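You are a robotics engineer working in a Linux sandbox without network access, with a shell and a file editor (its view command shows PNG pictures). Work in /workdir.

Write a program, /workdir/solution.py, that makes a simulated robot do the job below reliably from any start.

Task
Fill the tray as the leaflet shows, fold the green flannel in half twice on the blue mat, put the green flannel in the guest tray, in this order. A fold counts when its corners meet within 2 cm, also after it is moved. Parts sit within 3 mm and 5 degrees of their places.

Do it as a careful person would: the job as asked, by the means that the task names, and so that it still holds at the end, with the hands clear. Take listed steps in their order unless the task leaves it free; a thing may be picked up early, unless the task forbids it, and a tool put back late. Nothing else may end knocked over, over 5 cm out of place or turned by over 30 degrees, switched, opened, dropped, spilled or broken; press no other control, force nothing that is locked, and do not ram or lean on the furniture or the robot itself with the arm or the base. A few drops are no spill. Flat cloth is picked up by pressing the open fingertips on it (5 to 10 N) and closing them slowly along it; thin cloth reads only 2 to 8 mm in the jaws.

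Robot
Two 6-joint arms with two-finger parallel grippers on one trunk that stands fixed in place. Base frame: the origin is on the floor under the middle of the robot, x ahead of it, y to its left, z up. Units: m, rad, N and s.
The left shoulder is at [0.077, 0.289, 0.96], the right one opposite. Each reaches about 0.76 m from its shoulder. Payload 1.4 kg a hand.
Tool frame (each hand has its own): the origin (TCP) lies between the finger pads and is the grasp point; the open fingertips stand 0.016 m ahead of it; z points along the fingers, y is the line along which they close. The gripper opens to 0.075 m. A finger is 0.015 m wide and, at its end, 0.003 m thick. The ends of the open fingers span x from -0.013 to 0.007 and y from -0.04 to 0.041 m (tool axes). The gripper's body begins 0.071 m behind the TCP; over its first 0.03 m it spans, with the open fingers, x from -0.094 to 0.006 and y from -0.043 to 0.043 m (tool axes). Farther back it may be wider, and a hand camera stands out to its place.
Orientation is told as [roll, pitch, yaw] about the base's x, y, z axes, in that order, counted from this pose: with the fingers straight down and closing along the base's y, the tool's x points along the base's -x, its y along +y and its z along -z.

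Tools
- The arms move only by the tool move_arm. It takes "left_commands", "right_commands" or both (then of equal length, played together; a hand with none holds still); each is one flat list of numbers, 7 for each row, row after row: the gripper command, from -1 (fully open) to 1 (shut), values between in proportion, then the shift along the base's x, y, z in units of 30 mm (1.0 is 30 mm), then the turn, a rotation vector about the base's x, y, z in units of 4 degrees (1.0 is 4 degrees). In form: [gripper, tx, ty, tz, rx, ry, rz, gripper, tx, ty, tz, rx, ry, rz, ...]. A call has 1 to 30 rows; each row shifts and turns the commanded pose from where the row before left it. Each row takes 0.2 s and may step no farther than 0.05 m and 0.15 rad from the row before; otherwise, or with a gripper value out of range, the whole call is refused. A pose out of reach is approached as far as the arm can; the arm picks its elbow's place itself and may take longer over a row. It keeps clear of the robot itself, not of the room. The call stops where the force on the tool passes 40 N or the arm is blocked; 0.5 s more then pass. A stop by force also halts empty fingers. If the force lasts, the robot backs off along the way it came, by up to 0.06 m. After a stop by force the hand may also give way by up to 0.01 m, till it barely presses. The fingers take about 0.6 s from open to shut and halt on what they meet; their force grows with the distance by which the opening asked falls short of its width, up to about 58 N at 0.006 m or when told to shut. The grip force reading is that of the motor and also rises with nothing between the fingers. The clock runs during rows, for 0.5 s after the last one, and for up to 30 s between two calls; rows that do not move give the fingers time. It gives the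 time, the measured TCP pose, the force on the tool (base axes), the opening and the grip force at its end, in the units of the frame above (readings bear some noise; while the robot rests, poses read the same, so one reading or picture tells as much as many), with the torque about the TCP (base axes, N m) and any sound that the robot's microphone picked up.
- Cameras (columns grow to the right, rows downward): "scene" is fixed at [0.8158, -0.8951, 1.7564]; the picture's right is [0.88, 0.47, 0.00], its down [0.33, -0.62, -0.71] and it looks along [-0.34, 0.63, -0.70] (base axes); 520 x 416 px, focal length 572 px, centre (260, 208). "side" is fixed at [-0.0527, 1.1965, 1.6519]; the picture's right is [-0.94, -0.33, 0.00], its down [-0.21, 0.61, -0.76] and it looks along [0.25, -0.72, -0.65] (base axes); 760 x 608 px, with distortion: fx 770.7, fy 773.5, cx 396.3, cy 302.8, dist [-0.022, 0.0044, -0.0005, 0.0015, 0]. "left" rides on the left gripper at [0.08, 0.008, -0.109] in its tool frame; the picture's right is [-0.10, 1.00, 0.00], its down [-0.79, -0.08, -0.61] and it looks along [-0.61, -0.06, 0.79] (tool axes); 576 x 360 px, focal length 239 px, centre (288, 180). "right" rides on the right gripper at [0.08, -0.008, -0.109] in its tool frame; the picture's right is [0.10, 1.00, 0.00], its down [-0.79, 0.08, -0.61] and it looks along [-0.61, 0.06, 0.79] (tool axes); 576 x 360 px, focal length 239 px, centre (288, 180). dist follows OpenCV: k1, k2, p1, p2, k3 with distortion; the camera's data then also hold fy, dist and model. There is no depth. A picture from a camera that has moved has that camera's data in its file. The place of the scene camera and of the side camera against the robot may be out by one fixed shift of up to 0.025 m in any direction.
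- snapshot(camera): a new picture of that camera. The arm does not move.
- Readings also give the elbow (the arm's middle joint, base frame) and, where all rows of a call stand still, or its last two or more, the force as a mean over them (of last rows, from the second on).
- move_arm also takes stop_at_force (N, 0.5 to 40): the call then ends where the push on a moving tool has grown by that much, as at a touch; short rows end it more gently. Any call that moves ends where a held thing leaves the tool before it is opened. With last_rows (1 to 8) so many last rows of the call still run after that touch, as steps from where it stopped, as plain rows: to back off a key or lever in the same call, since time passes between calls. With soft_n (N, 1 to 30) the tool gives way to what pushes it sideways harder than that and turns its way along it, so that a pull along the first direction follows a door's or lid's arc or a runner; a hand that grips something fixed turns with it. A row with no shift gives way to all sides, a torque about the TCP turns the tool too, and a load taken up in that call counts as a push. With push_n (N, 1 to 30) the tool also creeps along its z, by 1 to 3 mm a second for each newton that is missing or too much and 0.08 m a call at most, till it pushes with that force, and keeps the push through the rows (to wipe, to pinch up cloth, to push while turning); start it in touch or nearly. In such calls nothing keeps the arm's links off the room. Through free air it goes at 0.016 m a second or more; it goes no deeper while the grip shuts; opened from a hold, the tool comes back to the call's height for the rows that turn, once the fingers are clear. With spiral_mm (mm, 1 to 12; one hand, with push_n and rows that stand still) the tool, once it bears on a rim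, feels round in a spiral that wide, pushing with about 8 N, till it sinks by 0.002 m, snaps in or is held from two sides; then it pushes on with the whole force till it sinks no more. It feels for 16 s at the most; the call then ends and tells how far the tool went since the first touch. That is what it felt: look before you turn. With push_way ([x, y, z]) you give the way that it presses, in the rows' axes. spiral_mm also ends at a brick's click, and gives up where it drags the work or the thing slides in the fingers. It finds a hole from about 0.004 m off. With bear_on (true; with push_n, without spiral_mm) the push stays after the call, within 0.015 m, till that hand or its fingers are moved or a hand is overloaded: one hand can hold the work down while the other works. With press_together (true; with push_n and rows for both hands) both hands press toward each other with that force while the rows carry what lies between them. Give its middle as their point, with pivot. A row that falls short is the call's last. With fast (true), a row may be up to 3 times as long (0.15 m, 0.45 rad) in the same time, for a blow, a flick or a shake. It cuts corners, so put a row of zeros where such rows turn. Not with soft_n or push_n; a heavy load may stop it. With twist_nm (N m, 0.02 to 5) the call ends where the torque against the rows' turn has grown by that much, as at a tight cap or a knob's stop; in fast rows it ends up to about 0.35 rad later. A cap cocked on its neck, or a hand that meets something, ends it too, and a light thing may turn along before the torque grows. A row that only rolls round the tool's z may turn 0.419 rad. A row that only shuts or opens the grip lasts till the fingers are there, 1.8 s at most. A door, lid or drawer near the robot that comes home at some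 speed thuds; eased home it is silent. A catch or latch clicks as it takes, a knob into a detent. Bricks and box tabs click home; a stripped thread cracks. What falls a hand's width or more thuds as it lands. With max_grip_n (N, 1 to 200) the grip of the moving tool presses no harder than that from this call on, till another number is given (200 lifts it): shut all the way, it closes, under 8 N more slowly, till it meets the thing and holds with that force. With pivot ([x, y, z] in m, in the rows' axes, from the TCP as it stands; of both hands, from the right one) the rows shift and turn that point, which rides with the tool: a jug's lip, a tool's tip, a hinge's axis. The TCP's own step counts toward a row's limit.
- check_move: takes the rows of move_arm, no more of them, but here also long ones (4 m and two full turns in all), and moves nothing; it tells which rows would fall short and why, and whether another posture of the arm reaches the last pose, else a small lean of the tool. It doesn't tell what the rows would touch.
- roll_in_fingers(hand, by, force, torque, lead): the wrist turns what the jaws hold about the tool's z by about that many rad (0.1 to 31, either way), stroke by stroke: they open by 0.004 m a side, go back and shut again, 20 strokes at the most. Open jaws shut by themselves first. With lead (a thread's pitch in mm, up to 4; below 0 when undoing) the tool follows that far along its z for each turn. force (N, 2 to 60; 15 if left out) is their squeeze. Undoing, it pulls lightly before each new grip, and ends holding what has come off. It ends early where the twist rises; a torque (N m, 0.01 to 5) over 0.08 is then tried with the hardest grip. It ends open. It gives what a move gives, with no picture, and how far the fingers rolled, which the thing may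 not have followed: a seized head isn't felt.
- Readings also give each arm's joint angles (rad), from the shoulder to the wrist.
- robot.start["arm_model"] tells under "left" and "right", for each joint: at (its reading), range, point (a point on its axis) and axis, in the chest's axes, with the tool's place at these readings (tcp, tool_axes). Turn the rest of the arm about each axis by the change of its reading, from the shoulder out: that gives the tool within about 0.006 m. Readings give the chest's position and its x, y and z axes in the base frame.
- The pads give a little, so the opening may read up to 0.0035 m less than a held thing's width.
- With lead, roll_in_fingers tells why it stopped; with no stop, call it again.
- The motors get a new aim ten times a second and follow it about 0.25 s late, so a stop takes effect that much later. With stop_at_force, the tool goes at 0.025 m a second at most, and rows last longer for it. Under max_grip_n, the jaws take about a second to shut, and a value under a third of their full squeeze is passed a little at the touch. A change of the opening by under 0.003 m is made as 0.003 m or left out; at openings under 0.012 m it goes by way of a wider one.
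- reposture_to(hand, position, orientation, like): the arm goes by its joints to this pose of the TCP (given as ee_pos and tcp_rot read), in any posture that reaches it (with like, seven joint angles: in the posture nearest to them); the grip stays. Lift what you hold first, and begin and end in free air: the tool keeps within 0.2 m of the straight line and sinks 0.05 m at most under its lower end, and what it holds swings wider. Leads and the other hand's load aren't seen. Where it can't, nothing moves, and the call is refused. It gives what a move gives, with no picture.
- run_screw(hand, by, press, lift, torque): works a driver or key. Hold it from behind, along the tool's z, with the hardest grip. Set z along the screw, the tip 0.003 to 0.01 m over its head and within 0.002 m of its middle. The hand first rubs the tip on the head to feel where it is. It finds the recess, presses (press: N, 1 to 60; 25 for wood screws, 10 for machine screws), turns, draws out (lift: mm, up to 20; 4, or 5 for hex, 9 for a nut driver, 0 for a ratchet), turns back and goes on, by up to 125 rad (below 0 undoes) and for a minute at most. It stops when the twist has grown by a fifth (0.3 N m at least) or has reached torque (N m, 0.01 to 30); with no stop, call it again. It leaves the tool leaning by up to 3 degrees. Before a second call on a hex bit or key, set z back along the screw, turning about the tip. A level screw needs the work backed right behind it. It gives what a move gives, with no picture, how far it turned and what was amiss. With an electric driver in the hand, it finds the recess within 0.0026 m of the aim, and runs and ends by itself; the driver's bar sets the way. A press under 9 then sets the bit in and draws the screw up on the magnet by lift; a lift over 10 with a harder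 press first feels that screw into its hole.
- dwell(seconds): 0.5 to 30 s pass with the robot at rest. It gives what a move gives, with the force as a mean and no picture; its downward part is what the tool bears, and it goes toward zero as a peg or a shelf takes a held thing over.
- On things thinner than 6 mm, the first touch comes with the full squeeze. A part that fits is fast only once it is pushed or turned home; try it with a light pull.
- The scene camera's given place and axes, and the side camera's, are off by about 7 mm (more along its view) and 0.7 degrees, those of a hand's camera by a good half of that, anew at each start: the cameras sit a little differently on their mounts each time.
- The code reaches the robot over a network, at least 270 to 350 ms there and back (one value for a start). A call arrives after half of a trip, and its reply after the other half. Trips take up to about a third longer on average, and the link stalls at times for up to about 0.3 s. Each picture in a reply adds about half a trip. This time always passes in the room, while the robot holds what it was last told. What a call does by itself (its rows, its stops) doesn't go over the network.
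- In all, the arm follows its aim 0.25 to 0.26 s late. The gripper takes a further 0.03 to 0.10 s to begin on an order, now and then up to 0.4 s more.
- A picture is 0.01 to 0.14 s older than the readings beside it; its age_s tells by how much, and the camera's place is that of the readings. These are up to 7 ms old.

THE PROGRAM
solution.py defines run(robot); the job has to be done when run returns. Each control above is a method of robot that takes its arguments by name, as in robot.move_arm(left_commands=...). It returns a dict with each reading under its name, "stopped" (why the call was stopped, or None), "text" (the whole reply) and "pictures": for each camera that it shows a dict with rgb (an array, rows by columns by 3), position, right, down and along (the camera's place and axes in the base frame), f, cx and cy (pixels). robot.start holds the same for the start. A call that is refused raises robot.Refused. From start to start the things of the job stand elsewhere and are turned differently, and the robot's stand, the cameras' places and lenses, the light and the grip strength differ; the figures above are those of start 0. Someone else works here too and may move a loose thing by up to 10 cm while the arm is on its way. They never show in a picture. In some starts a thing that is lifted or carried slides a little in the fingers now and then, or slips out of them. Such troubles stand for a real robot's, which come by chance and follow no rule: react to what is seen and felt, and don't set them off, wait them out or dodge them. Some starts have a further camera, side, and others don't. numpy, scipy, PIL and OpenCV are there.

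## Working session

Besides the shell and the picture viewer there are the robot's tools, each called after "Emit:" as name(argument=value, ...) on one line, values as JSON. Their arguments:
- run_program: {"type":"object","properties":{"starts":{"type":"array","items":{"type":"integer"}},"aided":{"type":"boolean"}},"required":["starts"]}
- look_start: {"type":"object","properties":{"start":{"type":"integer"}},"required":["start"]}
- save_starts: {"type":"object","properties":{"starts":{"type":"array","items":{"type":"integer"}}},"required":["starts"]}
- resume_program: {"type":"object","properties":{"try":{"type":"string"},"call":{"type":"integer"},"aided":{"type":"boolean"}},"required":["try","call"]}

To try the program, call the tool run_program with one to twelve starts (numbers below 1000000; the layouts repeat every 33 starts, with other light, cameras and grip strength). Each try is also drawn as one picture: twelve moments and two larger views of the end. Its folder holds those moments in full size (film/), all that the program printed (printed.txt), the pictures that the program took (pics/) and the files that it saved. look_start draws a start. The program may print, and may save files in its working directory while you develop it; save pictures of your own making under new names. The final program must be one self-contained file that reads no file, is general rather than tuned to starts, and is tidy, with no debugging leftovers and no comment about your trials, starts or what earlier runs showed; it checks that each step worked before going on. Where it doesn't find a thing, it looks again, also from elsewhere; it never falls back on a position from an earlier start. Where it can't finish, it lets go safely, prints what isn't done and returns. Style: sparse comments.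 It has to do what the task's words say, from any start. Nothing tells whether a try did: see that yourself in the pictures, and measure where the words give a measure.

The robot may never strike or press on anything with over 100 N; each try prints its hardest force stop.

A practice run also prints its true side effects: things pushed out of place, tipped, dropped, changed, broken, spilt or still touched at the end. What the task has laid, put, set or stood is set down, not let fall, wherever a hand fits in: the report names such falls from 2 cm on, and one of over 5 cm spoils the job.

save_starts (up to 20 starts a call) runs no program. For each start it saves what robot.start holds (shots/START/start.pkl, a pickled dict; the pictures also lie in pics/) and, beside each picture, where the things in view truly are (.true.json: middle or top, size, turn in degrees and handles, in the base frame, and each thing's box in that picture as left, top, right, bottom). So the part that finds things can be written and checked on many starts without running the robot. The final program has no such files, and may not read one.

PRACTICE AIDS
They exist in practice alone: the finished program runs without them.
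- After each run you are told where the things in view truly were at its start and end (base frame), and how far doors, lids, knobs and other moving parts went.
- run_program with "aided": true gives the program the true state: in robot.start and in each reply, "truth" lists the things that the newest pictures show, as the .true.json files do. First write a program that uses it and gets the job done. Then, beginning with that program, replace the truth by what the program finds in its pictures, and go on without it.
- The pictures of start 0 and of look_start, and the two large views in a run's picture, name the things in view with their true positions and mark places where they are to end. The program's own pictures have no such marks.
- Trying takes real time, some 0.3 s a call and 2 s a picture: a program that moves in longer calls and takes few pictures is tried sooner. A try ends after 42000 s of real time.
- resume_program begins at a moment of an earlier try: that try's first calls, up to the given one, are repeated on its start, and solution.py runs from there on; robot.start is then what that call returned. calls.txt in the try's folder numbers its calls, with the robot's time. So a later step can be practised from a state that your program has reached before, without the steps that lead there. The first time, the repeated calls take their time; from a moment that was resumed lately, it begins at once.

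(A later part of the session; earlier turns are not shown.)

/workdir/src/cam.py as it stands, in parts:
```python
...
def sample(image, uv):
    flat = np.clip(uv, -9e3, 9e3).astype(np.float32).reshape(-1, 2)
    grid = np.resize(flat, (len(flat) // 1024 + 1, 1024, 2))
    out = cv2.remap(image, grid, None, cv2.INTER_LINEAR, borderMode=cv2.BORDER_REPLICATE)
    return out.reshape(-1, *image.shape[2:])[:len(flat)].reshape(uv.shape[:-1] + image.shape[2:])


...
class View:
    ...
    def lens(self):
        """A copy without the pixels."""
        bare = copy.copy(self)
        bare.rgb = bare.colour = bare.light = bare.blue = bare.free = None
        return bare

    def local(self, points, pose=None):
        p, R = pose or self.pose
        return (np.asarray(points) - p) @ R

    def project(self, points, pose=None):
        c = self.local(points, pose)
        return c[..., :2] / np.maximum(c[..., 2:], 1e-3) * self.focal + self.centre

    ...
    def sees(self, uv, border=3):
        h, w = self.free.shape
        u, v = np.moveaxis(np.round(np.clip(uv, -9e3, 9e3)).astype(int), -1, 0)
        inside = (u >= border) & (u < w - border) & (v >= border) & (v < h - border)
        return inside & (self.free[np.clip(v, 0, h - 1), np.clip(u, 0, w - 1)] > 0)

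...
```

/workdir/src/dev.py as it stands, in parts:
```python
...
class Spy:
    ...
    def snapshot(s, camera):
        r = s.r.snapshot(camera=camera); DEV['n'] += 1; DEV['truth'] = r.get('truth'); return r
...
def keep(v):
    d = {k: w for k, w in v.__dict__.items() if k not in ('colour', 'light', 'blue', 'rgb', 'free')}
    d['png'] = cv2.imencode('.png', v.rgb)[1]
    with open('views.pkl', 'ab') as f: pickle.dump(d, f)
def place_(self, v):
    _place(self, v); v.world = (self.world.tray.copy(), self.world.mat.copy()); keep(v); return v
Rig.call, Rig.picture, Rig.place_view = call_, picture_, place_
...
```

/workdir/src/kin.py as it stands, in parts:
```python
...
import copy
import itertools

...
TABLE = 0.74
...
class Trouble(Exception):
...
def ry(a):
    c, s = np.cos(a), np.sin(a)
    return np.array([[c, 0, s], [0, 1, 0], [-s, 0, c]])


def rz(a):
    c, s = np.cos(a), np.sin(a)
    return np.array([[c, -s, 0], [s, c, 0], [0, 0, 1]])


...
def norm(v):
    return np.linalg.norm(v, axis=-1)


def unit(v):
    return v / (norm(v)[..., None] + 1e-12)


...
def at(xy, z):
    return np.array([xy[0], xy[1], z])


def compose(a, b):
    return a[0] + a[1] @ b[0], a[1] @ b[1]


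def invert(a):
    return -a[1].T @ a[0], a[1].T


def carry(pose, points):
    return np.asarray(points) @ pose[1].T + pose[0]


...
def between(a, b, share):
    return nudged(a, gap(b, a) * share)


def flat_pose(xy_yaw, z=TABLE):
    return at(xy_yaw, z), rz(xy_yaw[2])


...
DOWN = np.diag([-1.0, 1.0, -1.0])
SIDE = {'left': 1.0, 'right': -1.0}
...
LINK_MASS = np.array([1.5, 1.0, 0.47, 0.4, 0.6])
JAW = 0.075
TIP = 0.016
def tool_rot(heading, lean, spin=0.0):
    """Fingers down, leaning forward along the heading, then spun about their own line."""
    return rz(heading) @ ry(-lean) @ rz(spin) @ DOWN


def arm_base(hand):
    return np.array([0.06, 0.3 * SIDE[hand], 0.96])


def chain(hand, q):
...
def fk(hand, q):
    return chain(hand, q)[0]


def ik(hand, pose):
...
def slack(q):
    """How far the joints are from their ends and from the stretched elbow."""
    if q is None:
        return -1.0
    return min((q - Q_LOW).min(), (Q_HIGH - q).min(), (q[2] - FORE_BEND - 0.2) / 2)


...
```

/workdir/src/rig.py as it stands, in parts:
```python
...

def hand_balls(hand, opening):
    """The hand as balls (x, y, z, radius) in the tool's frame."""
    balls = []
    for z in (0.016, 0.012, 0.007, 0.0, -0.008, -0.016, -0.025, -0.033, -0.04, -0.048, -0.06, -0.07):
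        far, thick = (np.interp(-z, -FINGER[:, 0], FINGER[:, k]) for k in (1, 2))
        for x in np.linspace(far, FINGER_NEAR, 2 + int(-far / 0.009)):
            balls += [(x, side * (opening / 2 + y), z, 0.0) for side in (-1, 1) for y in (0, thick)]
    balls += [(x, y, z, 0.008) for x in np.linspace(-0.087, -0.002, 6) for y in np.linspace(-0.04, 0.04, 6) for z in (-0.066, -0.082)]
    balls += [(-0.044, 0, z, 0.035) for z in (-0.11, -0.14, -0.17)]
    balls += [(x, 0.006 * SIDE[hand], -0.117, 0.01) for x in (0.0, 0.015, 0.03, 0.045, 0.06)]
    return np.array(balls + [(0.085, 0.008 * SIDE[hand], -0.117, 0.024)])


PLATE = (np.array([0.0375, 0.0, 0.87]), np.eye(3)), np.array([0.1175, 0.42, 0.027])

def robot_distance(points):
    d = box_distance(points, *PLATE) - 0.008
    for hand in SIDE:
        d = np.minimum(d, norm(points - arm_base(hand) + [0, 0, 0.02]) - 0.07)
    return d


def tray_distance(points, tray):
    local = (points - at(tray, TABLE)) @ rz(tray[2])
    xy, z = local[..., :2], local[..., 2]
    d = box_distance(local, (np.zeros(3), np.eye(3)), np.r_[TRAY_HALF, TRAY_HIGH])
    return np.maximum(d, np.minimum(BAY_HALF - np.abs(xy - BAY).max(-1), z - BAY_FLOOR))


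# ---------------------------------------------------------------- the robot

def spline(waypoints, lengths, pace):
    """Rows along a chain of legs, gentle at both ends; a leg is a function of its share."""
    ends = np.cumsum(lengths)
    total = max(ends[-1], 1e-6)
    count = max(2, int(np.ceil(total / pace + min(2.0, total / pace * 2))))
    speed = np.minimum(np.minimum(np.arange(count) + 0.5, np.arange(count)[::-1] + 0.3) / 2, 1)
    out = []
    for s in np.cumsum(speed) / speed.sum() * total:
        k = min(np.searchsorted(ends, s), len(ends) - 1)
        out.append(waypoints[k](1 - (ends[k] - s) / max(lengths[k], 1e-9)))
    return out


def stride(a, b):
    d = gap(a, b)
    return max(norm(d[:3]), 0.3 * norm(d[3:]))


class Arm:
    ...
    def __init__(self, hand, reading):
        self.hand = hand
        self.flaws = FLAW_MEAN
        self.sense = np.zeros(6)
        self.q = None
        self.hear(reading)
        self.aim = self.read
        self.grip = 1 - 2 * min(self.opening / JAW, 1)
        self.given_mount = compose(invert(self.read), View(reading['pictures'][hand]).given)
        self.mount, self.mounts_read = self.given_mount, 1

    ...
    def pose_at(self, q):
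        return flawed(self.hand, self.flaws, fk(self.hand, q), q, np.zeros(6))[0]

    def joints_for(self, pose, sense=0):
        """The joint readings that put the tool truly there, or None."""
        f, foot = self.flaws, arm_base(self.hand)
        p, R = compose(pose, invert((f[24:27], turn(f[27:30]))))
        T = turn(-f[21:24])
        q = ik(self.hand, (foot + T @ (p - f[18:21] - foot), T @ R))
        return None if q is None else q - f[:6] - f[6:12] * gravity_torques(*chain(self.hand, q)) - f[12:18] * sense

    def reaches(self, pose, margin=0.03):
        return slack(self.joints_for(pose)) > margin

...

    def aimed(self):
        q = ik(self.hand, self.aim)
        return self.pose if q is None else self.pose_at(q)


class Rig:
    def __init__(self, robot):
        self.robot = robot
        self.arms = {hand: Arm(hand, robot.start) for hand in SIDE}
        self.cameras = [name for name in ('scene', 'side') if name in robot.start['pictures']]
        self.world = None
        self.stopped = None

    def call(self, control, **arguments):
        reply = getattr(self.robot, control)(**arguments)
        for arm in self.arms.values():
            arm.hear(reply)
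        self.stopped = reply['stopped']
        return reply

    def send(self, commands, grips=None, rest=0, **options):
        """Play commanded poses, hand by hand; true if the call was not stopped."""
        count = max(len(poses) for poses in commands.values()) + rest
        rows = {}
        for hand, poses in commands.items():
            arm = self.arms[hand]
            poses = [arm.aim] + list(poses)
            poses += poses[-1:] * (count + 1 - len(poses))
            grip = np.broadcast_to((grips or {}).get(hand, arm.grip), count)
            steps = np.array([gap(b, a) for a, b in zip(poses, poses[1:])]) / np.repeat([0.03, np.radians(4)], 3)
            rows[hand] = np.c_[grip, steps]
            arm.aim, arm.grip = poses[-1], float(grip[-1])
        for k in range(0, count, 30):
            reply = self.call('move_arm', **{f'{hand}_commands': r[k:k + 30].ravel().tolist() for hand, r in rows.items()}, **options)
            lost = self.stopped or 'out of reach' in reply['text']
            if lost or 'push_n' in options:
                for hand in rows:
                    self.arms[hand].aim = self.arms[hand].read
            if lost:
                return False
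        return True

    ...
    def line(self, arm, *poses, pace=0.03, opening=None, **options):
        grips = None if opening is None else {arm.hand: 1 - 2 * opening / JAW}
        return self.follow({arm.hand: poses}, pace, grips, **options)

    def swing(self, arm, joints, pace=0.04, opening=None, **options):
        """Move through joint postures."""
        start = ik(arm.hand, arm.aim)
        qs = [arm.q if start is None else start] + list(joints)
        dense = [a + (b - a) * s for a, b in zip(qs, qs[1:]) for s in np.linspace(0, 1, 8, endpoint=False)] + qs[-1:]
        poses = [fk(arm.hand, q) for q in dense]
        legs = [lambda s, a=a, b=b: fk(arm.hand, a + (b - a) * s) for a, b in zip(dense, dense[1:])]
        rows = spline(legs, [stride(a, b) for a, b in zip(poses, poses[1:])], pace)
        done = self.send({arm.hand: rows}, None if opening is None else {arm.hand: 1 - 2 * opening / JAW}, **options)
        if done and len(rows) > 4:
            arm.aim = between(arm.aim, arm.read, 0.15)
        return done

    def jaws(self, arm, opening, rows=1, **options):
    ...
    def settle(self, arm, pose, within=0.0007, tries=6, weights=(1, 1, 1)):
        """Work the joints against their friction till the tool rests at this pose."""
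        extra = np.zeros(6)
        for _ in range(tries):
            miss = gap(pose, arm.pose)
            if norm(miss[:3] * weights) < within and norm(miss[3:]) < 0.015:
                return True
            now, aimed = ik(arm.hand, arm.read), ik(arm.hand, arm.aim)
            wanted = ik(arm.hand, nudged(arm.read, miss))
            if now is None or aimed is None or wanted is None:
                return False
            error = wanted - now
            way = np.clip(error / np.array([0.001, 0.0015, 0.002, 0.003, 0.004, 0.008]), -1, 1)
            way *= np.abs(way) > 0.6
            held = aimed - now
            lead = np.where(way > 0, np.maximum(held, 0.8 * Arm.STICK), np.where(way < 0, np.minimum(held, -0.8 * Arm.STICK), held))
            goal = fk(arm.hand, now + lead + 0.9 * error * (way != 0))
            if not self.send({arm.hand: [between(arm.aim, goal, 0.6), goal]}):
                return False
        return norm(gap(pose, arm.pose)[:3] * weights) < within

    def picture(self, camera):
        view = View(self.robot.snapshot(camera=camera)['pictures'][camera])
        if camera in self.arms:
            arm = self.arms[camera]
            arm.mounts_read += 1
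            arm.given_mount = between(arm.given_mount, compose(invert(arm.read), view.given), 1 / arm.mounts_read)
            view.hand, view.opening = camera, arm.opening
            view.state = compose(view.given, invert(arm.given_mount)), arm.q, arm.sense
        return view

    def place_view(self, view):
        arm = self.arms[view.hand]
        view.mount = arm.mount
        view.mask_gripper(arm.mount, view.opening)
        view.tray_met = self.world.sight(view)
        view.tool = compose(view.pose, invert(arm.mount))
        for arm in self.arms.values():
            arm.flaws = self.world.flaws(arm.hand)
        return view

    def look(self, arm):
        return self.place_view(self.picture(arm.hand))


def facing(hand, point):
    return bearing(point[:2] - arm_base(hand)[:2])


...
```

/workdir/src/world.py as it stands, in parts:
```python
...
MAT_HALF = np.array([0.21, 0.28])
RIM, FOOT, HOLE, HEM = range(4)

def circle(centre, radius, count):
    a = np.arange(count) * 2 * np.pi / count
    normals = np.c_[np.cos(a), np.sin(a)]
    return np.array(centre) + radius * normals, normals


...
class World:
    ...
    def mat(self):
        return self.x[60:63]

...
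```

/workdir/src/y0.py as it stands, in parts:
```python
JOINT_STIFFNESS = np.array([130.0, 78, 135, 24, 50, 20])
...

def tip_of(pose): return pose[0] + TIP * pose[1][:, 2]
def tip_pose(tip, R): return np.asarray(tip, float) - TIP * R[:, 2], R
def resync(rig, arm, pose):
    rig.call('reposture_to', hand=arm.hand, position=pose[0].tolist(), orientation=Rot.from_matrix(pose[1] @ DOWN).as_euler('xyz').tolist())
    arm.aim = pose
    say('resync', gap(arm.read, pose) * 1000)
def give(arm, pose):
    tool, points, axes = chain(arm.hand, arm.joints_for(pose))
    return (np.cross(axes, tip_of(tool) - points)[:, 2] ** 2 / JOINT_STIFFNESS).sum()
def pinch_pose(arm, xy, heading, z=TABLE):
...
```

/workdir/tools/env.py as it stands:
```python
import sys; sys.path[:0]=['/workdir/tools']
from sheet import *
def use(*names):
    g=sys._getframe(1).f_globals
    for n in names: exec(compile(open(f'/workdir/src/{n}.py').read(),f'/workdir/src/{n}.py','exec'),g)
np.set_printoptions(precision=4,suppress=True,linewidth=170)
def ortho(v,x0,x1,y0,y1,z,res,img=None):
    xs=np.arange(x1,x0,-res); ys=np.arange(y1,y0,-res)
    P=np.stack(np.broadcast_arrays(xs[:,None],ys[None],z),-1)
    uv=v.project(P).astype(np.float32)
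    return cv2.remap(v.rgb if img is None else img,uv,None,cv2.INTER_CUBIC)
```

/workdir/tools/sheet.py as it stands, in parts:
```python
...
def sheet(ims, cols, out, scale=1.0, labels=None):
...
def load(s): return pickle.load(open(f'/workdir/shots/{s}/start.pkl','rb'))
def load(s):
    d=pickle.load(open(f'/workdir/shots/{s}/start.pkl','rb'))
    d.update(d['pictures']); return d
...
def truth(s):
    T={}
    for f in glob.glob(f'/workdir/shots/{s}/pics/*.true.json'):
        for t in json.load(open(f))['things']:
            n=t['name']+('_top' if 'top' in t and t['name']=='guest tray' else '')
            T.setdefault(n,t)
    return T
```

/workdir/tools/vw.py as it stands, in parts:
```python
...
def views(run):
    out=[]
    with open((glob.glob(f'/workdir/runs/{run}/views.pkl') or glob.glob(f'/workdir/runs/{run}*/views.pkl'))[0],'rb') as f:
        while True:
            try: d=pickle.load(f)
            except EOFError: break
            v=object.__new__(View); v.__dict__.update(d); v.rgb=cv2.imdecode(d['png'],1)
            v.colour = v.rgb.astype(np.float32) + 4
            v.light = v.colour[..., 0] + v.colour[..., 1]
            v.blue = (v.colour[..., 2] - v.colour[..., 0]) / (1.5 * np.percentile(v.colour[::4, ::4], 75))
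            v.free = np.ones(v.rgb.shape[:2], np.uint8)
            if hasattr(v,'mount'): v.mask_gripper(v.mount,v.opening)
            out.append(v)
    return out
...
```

View /workdir/v/a.png

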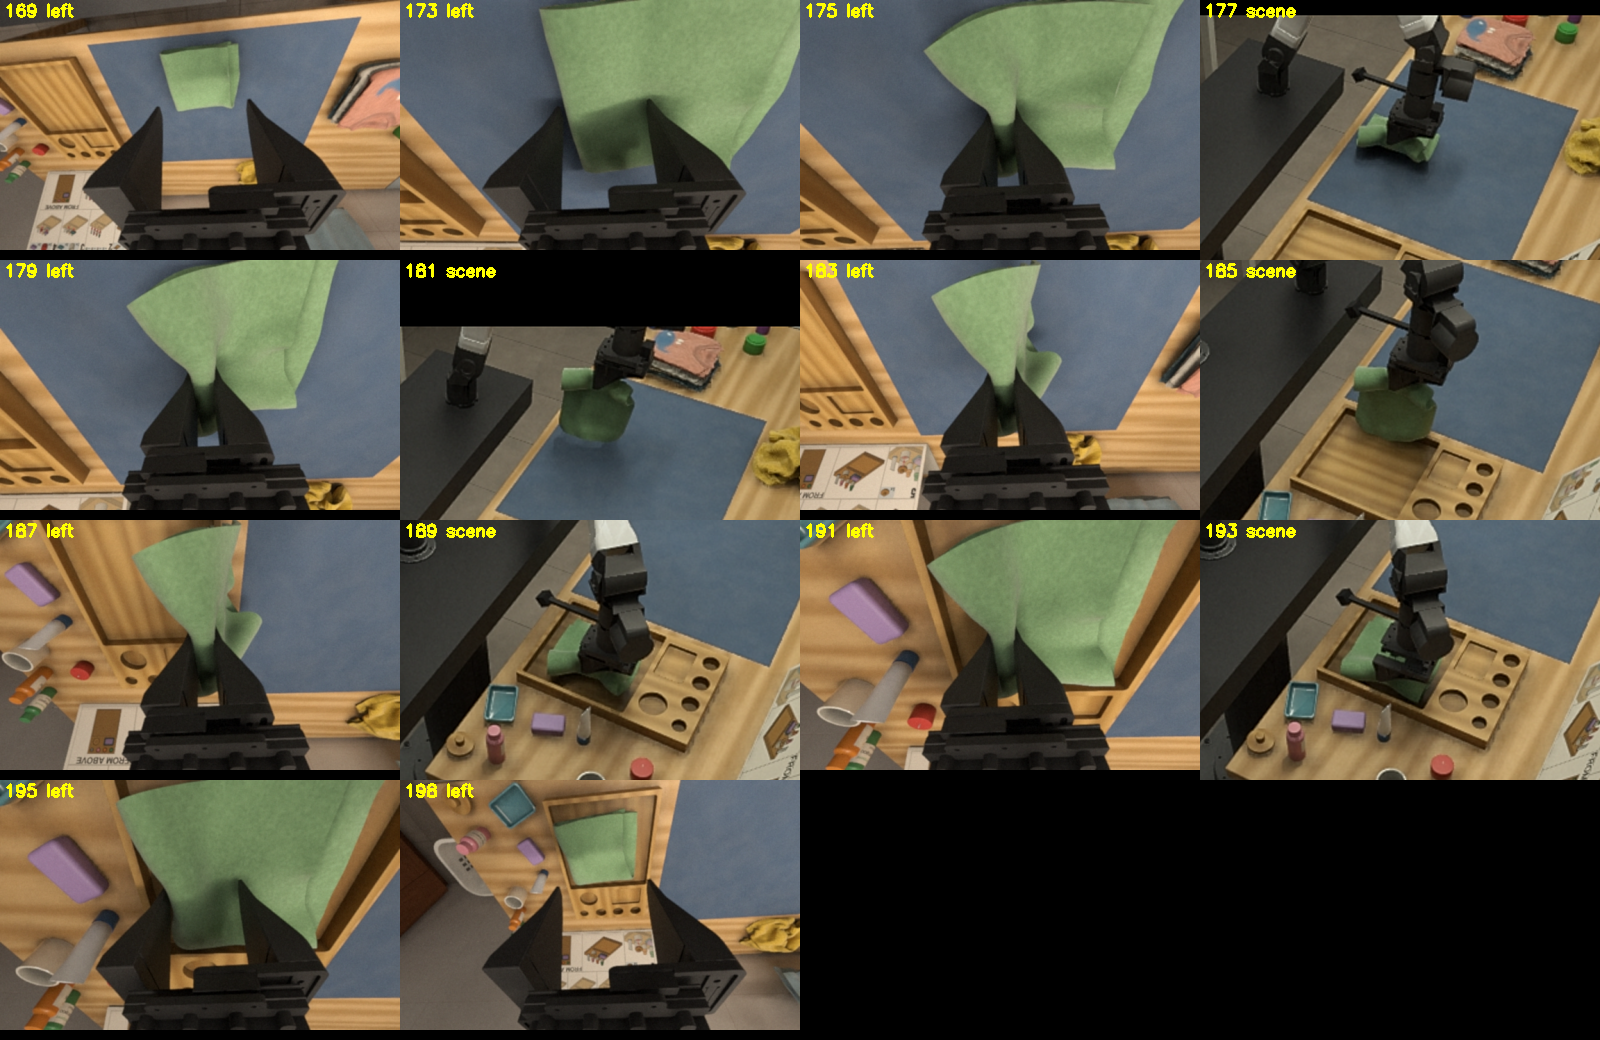

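```bash
cd /workdir
cat > tools/g1.py <<'EOF'
from vw import *
rows=[]
for s in range(40):
    d=load(s); T=truth(s); c=np.array(T['green flannel']['centre']); m=np.array(T['blue mat']['top'])
    for cam in d['pictures']:
        v=View(d[cam])
        uv=v.project(c)
        if not v.sees(uv[None],10)[0] or v.local(c)[2]<0: continue
        r,g,b=np.moveaxis(cv2.blur(v.colour,(3,3)),-1,0)
        u,w=np.round(uv).astype(int); R=int(v.focal[0]*0.1/v.local(c)[2])
        sl=(slice(max(0,w-R),w+R),slice(max(0,u-R),u+R))
        gr=np.log(g/r)[sl].ravel(); gb=np.log(g/b)[sl].ravel()
        k=(gr>0.03)&(gb>0.1); km=(gb<-0.08)&(gr>0.05)
        if k.sum()<100 or km.sum()<50: continue
        rows.append((s,cam,*np.percentile(gr[k],[10,50]),*np.percentile(gb[k],[10,50]),np.median(gr[km]),*np.percentile(gb[km],[50,90])))
A=np.array([r[2:] for r in rows]); print(len(A)); print('cloth gr10 gr50 gb10 gb50 | mat gr gb50 gb90'); print(A.min(0)); print(np.median(A,0)); print(A.max(0))
print(sum('side' in load(s)['pictures'] for s in range(40)))
P=np.array([load(s)['scene']['position'] for s in range(40)]); print(P.min(0),P.max(0))
print(sorted({(round(truth(s)['blue mat']['top'][0]-.21,3),round(truth(s)['blue mat']['top'][1]-.28,3)) for s in range(33)}))
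print(list(truth(0)))
EOF
cd tools && python3 g1.py
```

```text
125
cloth gr10 gr50 gb10 gb50 | mat gr gb50 gb90
[ 0.0474  0.1084  0.1269  0.1839  0.0667 -0.2535 -0.2166]
[ 0.1429  0.1938  0.1862  0.2525  0.1584 -0.1744 -0.1536]
[ 0.2928  0.3285  0.2763  0.352   0.2909 -0.0914 -0.0826]
40
[-0.0636 -0.931   1.4036] [0.8158 1.2528 2.1996]
[(0.17, 0.195), (0.17, 0.245), (0.22, 0.045), (0.22, 0.095), (0.22, 0.145), (0.22, 0.245), (0.27, 0.045), (0.27, 0.095), (0.27, 0.145), (0.27, 0.195), (0.27, 0.245), (0.32, 0.045), (0.32, 0.095), (0.32, 0.195)]
['green mini bottle', 'orange mini bottle', 'pink mini bottle', 'mini toothpaste', 'teal dish', 'lilac soap', 'china pot', 'red votive candle', 'bamboo lid', 'green flannel', 'blue mat', 'guest tray_top', 'guest tray']
```

```bash
cd /workdir && cat > tools/g2.py <<'EOF'
from vw import *
import matplotlib
EOF
cat > tools/g2.py <<'EOF'
from vw import *
ims=[]
for s,cam in [(0,'scene'),(3,'left'),(7,'left'),(12,'side'),(21,'left'),(30,'left'),(35,'scene'),(38,'left')]:
    d=load(s); v=View(d[cam]); m=np.array(truth(s)['blue mat']['top'])
    c=cv2.GaussianBlur(v.colour,(0,0),1.0); r,g,b=np.moveaxis(np.log(c),-1,0)
    hue=np.dstack([g-r,g-b])
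    P=np.stack(np.broadcast_arrays(m[0]+np.linspace(-.2,.2,30)[:,None],m[1]+np.linspace(-.27,.27,30)[None],.74),-1).reshape(-1,3)
    uv=v.project(P); uv=uv[v.sees(uv)]; h=sample(hue,uv); k=(h[:,0]-h[:,1]>.2)&(sample(v.light,uv)>60)
    cast=np.median(h[k],0)-[.158,-.174]; print(s,cam,cast,k.sum())
    hue=hue-cast
    H=np.histogram2d(hue[...,1].ravel(),hue[...,0].ravel(),bins=(130,100),range=((-.5,.8),(-.5,.5)))[0]
    im=np.clip(np.log1p(H)*30,0,255).astype(np.uint8)[::-1]; im=cv2.resize(np.dstack([im]*3),None,fx=2,fy=2,interpolation=0)
    for a in np.arange(-.4,.8,.2):
        cv2.line(im,(0,int((.8-a)*200)),(200,int((.8-a)*200)),(90,0,0) if abs(a)>.01 else (255,0,0)); cv2.line(im,(int((a+.5)*200),0),(int((a+.5)*200),260),(90,0,0) if abs(a)>.01 else (255,0,0))
    ims.append(im)
sheet(ims,8,'/workdir/v/a.png')
EOF
cd tools && python3 g2.py
```

```text
0 scene [ 0.0559 -0.0631] 740
3 left [ 0.0077 -0.0328] 437
7 left [-0.0202 -0.0131] 483
12 side [-0.0191  0.0145] 784
21 left [0.0208 0.0145] 442
30 left [-0.0593  0.0081] 434
35 scene [ 0.0222 -0.0547] 445
38 left [ 0.0724 -0.0023] 518
```

View /workdir/v/a.png

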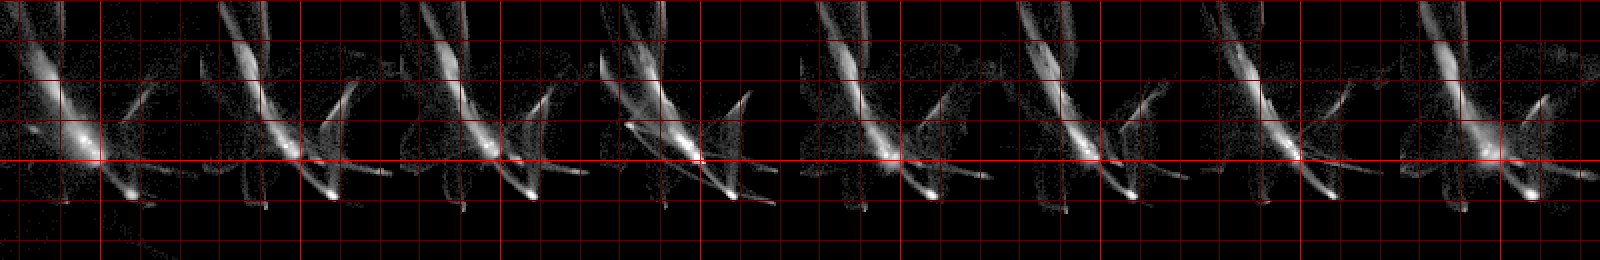

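```bash
cd /workdir && grep -h "STOP" runs/*/say.txt | sed 's/^\[[^]]*\]//' | cut -c1-330 | sed 's/row [0-9]*/row N/g' | sort | uniq -c | sort -rn | head -20; python3 - <<'EOF'
import json,glob,numpy as np
names={}
for s in range(33):
    T={}
    for f in glob.glob(f'/workdir/shots/{s}/pics/*.true.json'):
        J=json.load(open(f))
        for t in J['things']: T.setdefault(t['name'],t)
    if s==0: print(J.keys(), T['green flannel'], T['guest tray'])
    for n in T: names[n]=names.get(n,0)+1
print(names)
EOF
```

```text
      4  STOP stopped in row N (left hand): the held thing left the tool; the commanded pose is now the measured one []
      3  STOP stopped in row N (right hand): the held thing left the tool; the commanded pose is now the measured one []
      1  STOP stopped in row N (right hand): the force on the tool passed its limit at 40 N (the readings are from after the stop); the commanded pose is now the measured one []
      1  STOP None ["left hand out of reach, approached as far as the arm can: row N (row N: the arm would meet the robot's body; short by 0.005 m and 0.017 rad)"]
dict_keys(['time_s', 'things']) {'name': 'green flannel', 'centre': [0.51, 0.286, 0.764], 'corners': [[0.446, 0.427, 0.744], [0.466, 0.184, 0.751], [0.554, 0.227, 0.76], [0.476, 0.428, 0.751]], 'top_z': 0.802, 'own_corners': [[0.596, 0.283, 0.748], [0.507, 0.253, 0.743], [0.554, 0.227, 0.76], [0.446, 0.427, 0.744]], 'lies_open': 0.22, 'box': [216, 250, 318, 358]} {'name': 'guest tray', 'top': [0.398, 0.0, 0.748], 'size': [0.2, 0.2], 'yaw': -90.0}
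{'green mini bottle': 33, 'orange mini bottle': 33, 'pink mini bottle': 33, 'mini toothpaste': 33, 'teal dish': 33, 'lilac soap': 33, 'china pot': 33, 'red votive candle': 33, 'bamboo lid': 33, 'green flannel': 33, 'blue mat': 33, 'guest tray': 33, 'leaflet': 1}
```

```bash
cd /workdir && cp -r src src_v1 && python3 - <<'EOF'
import re
s=open('src/rig.py').read()

s=s.replace('''def hand_balls(hand, opening):''','''@functools.lru_cache(None)
def hand_balls(hand, opening):''')
s=s.replace('''PLATE = (np.array([0.0375''','''def link_balls(hand, q):
    shoulder, elbow, wrist, centre = chain(hand, q)[1][1:5]
    balls = [np.r_[a + (b - a) * s, 0.04] for a, b in ((shoulder, elbow), (elbow, wrist)) for s in (0.4, 0.6, 0.8, 1.0)]
    return np.array(balls + [np.r_[wrist, 0.05], np.r_[centre, 0.05]])


BULKY_HAND = np.array([[-0.044, 0, -0.12, 0.04], [-0.044, 0, -0.07, 0.068], [-0.02, 0.025, -0.03, 0.035], [-0.02, -0.025, -0.03, 0.035],
                       [0, 0, 0, 0.025], [0.085, 0, -0.117, 0.034], [0.035, 0, -0.117, 0.025]])


def moved_balls(pose, balls):
    return np.c_[carry(pose, balls[:, :3]), balls[:, 3]]


PLATE = (np.array([0.0375''')
s=s.replace('''# ---------------------------------------------------------------- the robot
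''','''def leaflet_distance(points, tray):
    x, y, z = np.moveaxis((points - at(tray, TABLE)) @ rz(tray[2]), -1, 0)
    return np.maximum(np.maximum(0.83 * (0.24 - x) + 0.56 * z, y - 0.23), z - 0.27)


def laundry_distance(points, mat):
    x, y, z = np.moveaxis((points - at(mat, TABLE)) @ rz(mat[2]), -1, 0)
    return np.maximum(z - 0.06, np.minimum(0.28 - y, np.maximum(0.2 - x, -y)))


# ---------------------------------------------------------------- the robot
''')
s=s.replace('''        self.aim = self.read
        self.grip''','''        self.aim, self.unsure = self.read, True
        self.load = np.zeros((0, 4))
        self.grip''')
s=s.replace('''    def aimed(self):
        q = ik(self.hand, self.aim)
        return self.pose if q is None else self.pose_at(q)
''','''    def aimed_joints(self):
        q = ik(self.hand, self.aim)
        return self.q if q is None else q

    def aimed(self):
        return self.pose_at(self.aimed_joints())

    def give(self, pose):
        """How far the fingertips yield upward per newton."""
        tool, points, axes = chain(self.hand, self.joints_for(pose))
        return (np.cross(axes, tip_of(tool) - points)[:, 2] ** 2 / JOINT_STIFFNESS).sum()

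    def leaning(self, pose, toward=None, most=1.8, margin=0.04):
        """The pose, leant outward about its fingertips as far as it takes to reach it; None if that does not help."""
        way = rz(facing(self.hand, pose[0]) if toward is None else toward)
        for lean in np.arange(0, most, 0.025):
            leant = tip_pose(tip_of(pose), way @ ry(-lean) @ way.T @ pose[1])
            if self.reaches(leant, margin):
                return leant
        return None
''')
s=s.replace('''        self.world = None
        self.stopped = None
''','''        self.world = None
        self.things = []
        self.casts = {}
        self.stopped = None
''')
s=s.replace('''                for hand in rows:
                    self.arms[hand].aim = self.arms[hand].read
''','''                for hand in rows:
                    self.arms[hand].aim, self.arms[hand].unsure = self.arms[hand].read, not self.stopped
''')
s=s.replace('''        start = ik(arm.hand, arm.aim)
        qs = [arm.q if start is None else start] + list(joints)
''','''        if arm.unsure:
            self.anchor(arm)
        qs = [arm.aimed_joints()] + list(joints)
''')
s=s.replace('''        done = self.send({arm.hand: rows}, None if opening is None else {arm.hand: 1 - 2 * opening / JAW}, **options)
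        if done and len(rows) > 4:
            arm.aim = between(arm.aim, arm.read, 0.15)
        return done
''','''        return self.send({arm.hand: rows}, None if opening is None else {arm.hand: 1 - 2 * opening / JAW}, **options)

    def anchor(self, arm):
        """Make the commanded pose a known one."""
        p, R = arm.aim = arm.read
        arm.unsure = False
        try:
            self.call('reposture_to', hand=arm.hand, position=p.tolist(), orientation=Rot.from_matrix(R @ DOWN).as_euler('xyz').tolist())
        except self.robot.Refused:
            pass

    def clearance(self, arm, qs, opening=None, table=True, ignore=(), load=True):
        """The least room that arm, hand and load have in these postures."""
        shape = hand_balls(arm.hand, round(max(arm.opening, 0) if opening is None else opening, 3))
        shape = np.vstack([shape, arm.load]) if load else shape
        hand = np.vstack([moved_balls(arm.pose_at(q), shape) for q in qs])
        balls = np.vstack([hand] + [link_balls(arm.hand, q) for q in qs])
        points, tray = balls[:, :3], self.world.tray
        rooms = [tray_distance(points, tray), leaflet_distance(points, tray), laundry_distance(points, self.world.mat)]
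        rooms += [thing.distance(points) for thing in self.things if thing not in ignore]
        other = next(a for a in self.arms.values() if a is not arm)
        rooms += [norm(points - b[:3]) - b[3] for b in np.vstack([moved_balls(other.pose, BULKY_HAND), link_balls(other.hand, other.q)])]
        if table:
            rooms.append(points[:, 2] - TABLE)
        return min((np.min(rooms, 0) - balls[:, 3]).min(), (robot_distance(hand[:, :3]) - hand[:, 3]).min())

    def way(self, arm, start, goal, opening=None):
        """Postures that lead from one to the other with room to spare, or None."""
        wanted = min(0.025, self.clearance(arm, [start], opening), self.clearance(arm, [goal], opening)) - 0.003

        def raised(q, z, inward):
            p, R = arm.pose_at(q)
            p = at(p[:2] + inward * unit(arm_base(arm.hand)[:2] - p[:2]), max(p[2], TABLE + z))
            pose = arm.leaning((p, R), most=1.0)
            return pose and arm.joints_for(pose)

        routes = [[]]
        for inward, z in itertools.product((0, 0.06, -0.06), (0.1, 0.14, 0.18, 0.24, 0.3)):
            a, b = raised(start, z, inward), raised(goal, z, inward)
            routes += [[a], [b], [a, b]]
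        for route in routes:
            if any(q is None for q in route):
                continue
            qs = [start] + route + [goal]
            steps = [max(2, int(stride(fk(arm.hand, a), fk(arm.hand, b)) / 0.015)) for a, b in zip(qs, qs[1:])]
            dense = [a + (b - a) * s for a, b, n in zip(qs, qs[1:], steps) for s in np.arange(1, n + 1) / n]
            if all(self.clearance(arm, dense[k::3], opening) > wanted for k in range(min(3, len(dense)))):
                return qs[1:]
        return None

    def travel(self, arm, pose, opening=None, pace=0.055, **options):
        goal = arm.joints_for(pose)
        if slack(goal) < 0:
            raise Trouble(f'the {arm.hand} arm does not reach there')
        widest = max(arm.opening, opening or 0)
        route = self.way(arm, arm.aimed_joints(), goal, widest)
        if route is None:
            raise Trouble(f'no free way for the {arm.hand} arm')
        return self.swing(arm, route, pace, opening, **options)

    def park(self, arm):
        return self.travel(arm, PARKED[arm.hand])
''')
s=s.replace('''        extra = np.zeros(6)
''','')
s=s.replace('''        view.tool = compose(view.pose, invert(arm.mount))
''','''        view.tool = compose(view.pose, invert(arm.mount))
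        self.balance(view)
''')
s=s.replace('''    def look(self, arm):''','''    def balance(self, view):
        """Take out the camera's colour cast, as judged by the mat."""
        logs = np.log(cv2.GaussianBlur(view.colour, (0, 0), 0.8))
        hues = logs[..., 1:2] - logs[..., ::2]
        spots = np.array(list(itertools.product(np.linspace(-0.95, 0.95, 40), repeat=2))) * MAT_HALF
        spots = carry(flat_pose(self.world.mat), np.c_[spots, np.zeros(len(spots))])
        uv = view.project(spots[view.local(spots)[:, 2] > 0.05])
        found = sample(hues, np.vstack([uv[view.sees(uv)], [0, 0]]))[:-1]
        found = found[found[:, 0] - found[:, 1] > 0.2]
        casts = self.casts.setdefault(view.camera, [])
        if len(found) > 150:
            casts.append(np.median(found, 0) - MAT_HUES)
        view.hues = hues - (np.median(casts, 0) if casts else np.zeros(2)).astype(np.float32)

    def look(self, arm):''')
s=s.replace('''        view = View(self.robot.snapshot(camera=camera)['pictures'][camera])
''','''        view = View(self.robot.snapshot(camera=camera)['pictures'][camera])
        view.camera = camera
''')
s=s.replace('''def spline(''','''PARKED = {hand: (np.array([0.24, 0.56 * SIDE[hand], 0.99]), tool_rot(0.9 * SIDE[hand], 0.2)) for hand in SIDE}


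def spline(''')
open('src/rig.py','w').write(s)

s=open('src/kin.py').read()
s=s.replace('import itertools','import functools\nimport itertools')
s=s.replace('''JAW = 0.075''','''JOINT_STIFFNESS = np.array([130.0, 78.0, 135.0, 24.0, 50.0, 20.0])
JAW = 0.075''')
s=s.replace('''def arm_base(hand):''','''def tip_of(pose):
    return pose[0] + TIP * pose[1][:, 2]


def tip_pose(tip, R):
    return np.asarray(tip, float) - TIP * R[:, 2], R


def arm_base(hand):''')
open('src/kin.py','w').write(s)

s=open('src/world.py').read()
s=s.replace('''RIM, FOOT''','''MAT_HUES = np.array([0.158, -0.174])
RIM, FOOT''')
open('src/world.py','w').write(s)

s=open('src/cam.py').read()
s=s.replace('bare.blue = bare.free = None','bare.blue = bare.free = bare.hues = None')
open('src/cam.py','w').write(s)

s=open('src/dev.py').read()
s=s.replace("if k not in ('colour', 'light', 'blue', 'rgb', 'free')}","if k not in ('colour', 'light', 'blue', 'rgb', 'free', 'hues')}")
s=s.replace("v.world = (self.world.tray.copy(), self.world.mat.copy()); keep(v)","v.world = (self.world.tray.copy(), self.world.mat.copy()); v.cast = np.median(self.casts[v.camera], 0) if self.casts.get(v.camera) else np.zeros(2); keep(v)")
open('src/dev.py','w').write(s)

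s=open('tools/vw.py').read()
s=s.replace("            if hasattr(v,'mount')","""            logs=np.log(cv2.GaussianBlur(v.colour,(0,0),0.8)); v.hues=(logs[...,1:2]-logs[...,::2]-getattr(v,'cast',0)).astype(np.float32)
            if hasattr(v,'mount')""")
open('tools/vw.py','w').write(s)
EOF
cat > src/outline.py <<'EOF'


# ---------------------------------------------------------------- seeing the flannel

SHEET = 0.31


def greenness(view):
    gr, gb = view.hues[..., 0], view.hues[..., 1]
    return np.minimum(np.minimum(gr, gb - 0.04), gr + 0.8 * gb - 0.17)


def greyness(view):
    grey = (norm(view.hues - np.float32([-0.04, 0.06])) < 0.11) | ((view.light < 0.2 * np.median(view.light)) & (greenness(view) < 0))
    return cv2.dilate(cv2.morphologyEx(grey.astype(np.uint8), cv2.MORPH_OPEN, np.ones((5, 5))), np.ones((3, 3)))


def cloth_map(views, points):
    """For points in the room: whether the views all show flannel there, and whether none of them sees the place."""
    score = np.full(points.shape[:-1], np.inf, np.float32)
    for view in views:
        uv = view.project(points)
        seen = view.sees(uv) & (view.local(points)[..., 2] > 0.03) & (sample(greyness(view), uv) == 0)
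        score = np.where(seen, np.minimum(score, sample(greenness(view), uv)), score)
    hidden = np.isinf(score)
    return cv2.morphologyEx(((score > 0) & ~hidden).astype(np.uint8), cv2.MORPH_OPEN, np.ones((3, 3))), hidden


def biggest(mask):
    count, labels, stats, _ = cv2.connectedComponentsWithStats(mask)
    return (labels == 1 + stats[1:, cv2.CC_STAT_AREA].argmax()).astype(np.uint8) if count > 1 else mask


def fit_line(points):
    centre = points.mean(0)
    _, spread, axes = np.linalg.svd(points - centre, full_matrices=False)
    return centre, axes[0] * np.sign(axes[0] @ (points[-1] - points[0])), spread[1] / np.sqrt(len(points))


def cross2(a, b):
    return a[..., 0] * b[..., 1] - a[..., 1] * b[..., 0]


def left_of(way):
    return np.array([-way[1], way[0]])


class Corner:
    """A bend of the outline, with lines fitted to its two legs."""

    def __init__(self, outline, k):
        count = len(outline.points)
        legs = [fit_line(outline.points[(k + way * np.arange(5, 24)) % count]) for way in (1, -1)]
        (a, self.first, bent_a), (b, self.second, bent_b) = legs
        self.angle = np.arctan2(cross2(self.first, self.second), self.first @ self.second) % (2 * np.pi)
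        self.inward = unit(self.first + self.second)
        self.end = outline.points[k]
        meeting = a + self.first * cross2(b - a, self.second) / max(cross2(self.first, self.second), 0.1)
        self.blunt = norm(outline.points - meeting).min()
        self.bent = max(bent_a, bent_b)
        self.seen = not outline.hidden[(k + np.arange(-15, 16)) % count].any()
        self.square = self.seen and abs(self.angle - np.pi / 2) < 0.3 and self.blunt < 0.008 and self.bent < 0.002
        self.tip = meeting if self.square else self.end


class Outline:
    """The flannel's outline from above, counterclockwise."""

    STEP = 0.002

    def __init__(self, world, views, height=0.005):
        self.origin = world.mat[:2] - MAT_HALF - [0.1, 0.28]
        xs, ys = (o + self.STEP * np.arange(n) for o, n in zip(self.origin, (320, 470)))
        cloth, self.unseen = cloth_map(views, np.stack(np.broadcast_arrays(xs[:, None], ys[None], TABLE + height), -1))
        self.mask = ndimage.binary_fill_holes(biggest(cloth)).astype(np.uint8)
        self.area = self.mask.sum() * self.STEP ** 2
        self.found = self.area > 0.002
        if not self.found:
            return
        cells = max(cv2.findContours(self.mask, cv2.RETR_EXTERNAL, cv2.CHAIN_APPROX_NONE)[0], key=len)[:, 0, ::-1]
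        if cross2(cells, np.roll(cells, -1, 0)).sum() < 0:
            cells = cells[::-1]
        ring = ndimage.gaussian_filter1d(self.origin + self.STEP * cells, 1.0, axis=0, mode='wrap')
        lengths = np.r_[0, np.cumsum(norm(np.roll(ring, -1, 0) - ring))]
        marks = np.arange(0, lengths[-1], self.STEP)
        points = np.column_stack([np.interp(marks, lengths[:-1], ring[:, k], period=lengths[-1]) for k in (0, 1)])
        self.normals = unit(np.roll(points, 4, 0) - np.roll(points, -4, 0))[:, ::-1] * [-1, 1]
        self.points = points + 0.5 * self.STEP * self.normals
        self.hidden = self.lookup(ndimage.binary_dilation(self.unseen, iterations=2), self.points)
        self.inside = self.origin + self.STEP * np.argwhere(self.mask)
        self.centre = self.inside.mean(0)

    def lookup(self, grid, points):
        i, j = np.clip(np.round((points - self.origin) / self.STEP).astype(int), 0, np.array(grid.shape) - 1).T
        return grid[i, j]

    def corners(self):
        back, on = self.points - np.roll(self.points, 9, 0), np.roll(self.points, -9, 0) - self.points
        bend = np.arctan2(cross2(back, on), (back * on).sum(1))
        return [Corner(self, k) for k in np.flatnonzero((bend > 0.7) & (bend == ndimage.maximum_filter1d(bend, 21, mode='wrap')))]

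    def tail(self, way):
        """The point that lies farthest that way, and the direction from it into the cloth."""
        reach = self.points @ way
        end = self.points[reach > reach.max() - 0.003]
        end = end[norm(end - self.points[reach.argmax()]) < 0.02].mean(0)
        return end, unit(self.inside[norm(self.inside - end) < 0.045].mean(0) - end)
EOF
cat > tools/g3.py <<'EOF'
from vw import *
use('outline')
import types
def draw(o,V,scale=1):
    xs, ys = (a + o.STEP * np.arange(n) for a, n in zip(o.origin, o.mask.shape))
    P=np.stack(np.broadcast_arrays(xs[:, None], ys[None], TABLE + .005), -1)
    im=np.zeros(P.shape,np.uint8)
    for v in V[::-1]:
        uv=v.project(P); k=v.sees(uv)&(v.local(P)[...,2]>0.03); im[k]=sample(v.rgb,uv)[k]
    im[o.unseen]//=2
    px=lambda p:tuple(int(a) for a in np.round((p-o.origin)/o.STEP)[::-1])
    if o.found:
        for p,h in zip(o.points,o.hidden): cv2.circle(im,px(p),0,(255,0,0) if h else (255,255,255))
        for c in o.corners(): cv2.circle(im,px(c.tip),4,(255,255,0) if c.square else (255,0,255),1)
    t=[t for t in V[0].truth or [] if t['name']=='green flannel']; m=[t for t in V[0].truth or [] if t['name']=='blue mat']
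    if t and m:
        off=V[0].world[1][:2]-m[0]['top'][:2]
        for k,c in enumerate(t[0]['own_corners']):
            cv2.drawMarker(im,px(np.array(c[:2])+off),(255,0,0) if c[2]<.752 else (255,128,0),cv2.MARKER_TILTED_CROSS,5)
    return np.ascontiguousarray(im[20:270,120:390][::-1,::-1])
def outline(V,**k): return Outline(types.SimpleNamespace(mat=V[0].world[1]),V,**k)
if __name__=='__main__':
    ims=[];lab=[]
    for spec in sys.argv[1:]:
        run,groups=spec.split(':'); A={v.n:v for v in views(run)}
        for g in groups.split(','):
            V=[A[int(n)] for n in g.split('+')]; o=outline(V); ims.append(draw(o,V)); lab.append(g)
            print(g,'area %.3f'%(o.area/SHEET**2),[(tuple((c.tip*1000).round().astype(int).tolist()),round(np.degrees(c.angle)),round(c.blunt*1000),round(c.bent*1000,1)) for c in o.corners() if c.seen])
    sheet(ims,6,'/workdir/v/a.png',1,lab)
EOF
cd tools && python3 g3.py 015:103+105,130+131,135+136,154+156 018:169,198 011_start0:$(python3 -c "
from vw import *
print(','.join(str(v.n) for v in views('011_start0') if v.camera=='left' and v.opening>.07 and v.n>15))")
```

```text
103+105 area 1.029 [((252, 136), 95, 6, np.float64(0.4)), ((560, 173), 96, 5, np.float64(0.4)), ((535, 490), 93, 6, np.float64(0.6))]
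130+131 area 0.672 [((439, 167), 109, 2, np.float64(1.3)), ((245, 475), 92, 0, np.float64(0.4))]
135+136 area 0.212 [((252, 158), 94, 3, np.float64(0.4)), ((416, 161), 94, 4, np.float64(0.3))]
154+156 area 0.551 [((246, 153), 86, 8, np.float64(0.5)), ((401, 150), 85, 4, np.float64(0.5)), ((391, 484), 87, 3, np.float64(0.4)), ((227, 474), 89, 8, np.float64(0.5))]
169 area 0.292 [((235, 295), 90, 6, np.float64(0.4)), ((402, 306), 90, 4, np.float64(0.4)), ((401, 462), 88, 3, np.float64(1.1)), ((233, 469), 98, 5, np.float64(1.2))]
198 area 0.294 [((275, -112), 90, 6, np.float64(0.4)), ((444, -92), 87, 6, np.float64(0.5)), ((434, 64), 94, 4, np.float64(0.4)), ((269, 65), 104, 2, np.float64(1.2))]
24 area 0.246 [((457, 189), 79, 10, np.float64(2.6)), ((479, 172), 67, 15, np.float64(2.5)), ((619, 325), 65, 14, np.float64(2.1)), ((484, 429), 95, 6, np.float64(2.4)), ((445, 433), 80, 5, np.float64(1.7))]
51 area 0.288 [((559, 354), 92, 3, np.float64(0.2))]
67 area 0.708 [((322, 174), 82, 1, np.float64(1.8)), ((595, 285), 102, 5, np.float64(0.3))]
69 area 0.456 [((588, 286), 104, 5, np.float64(0.4)), ((585, 458), 96, 7, np.float64(1.1))]
```

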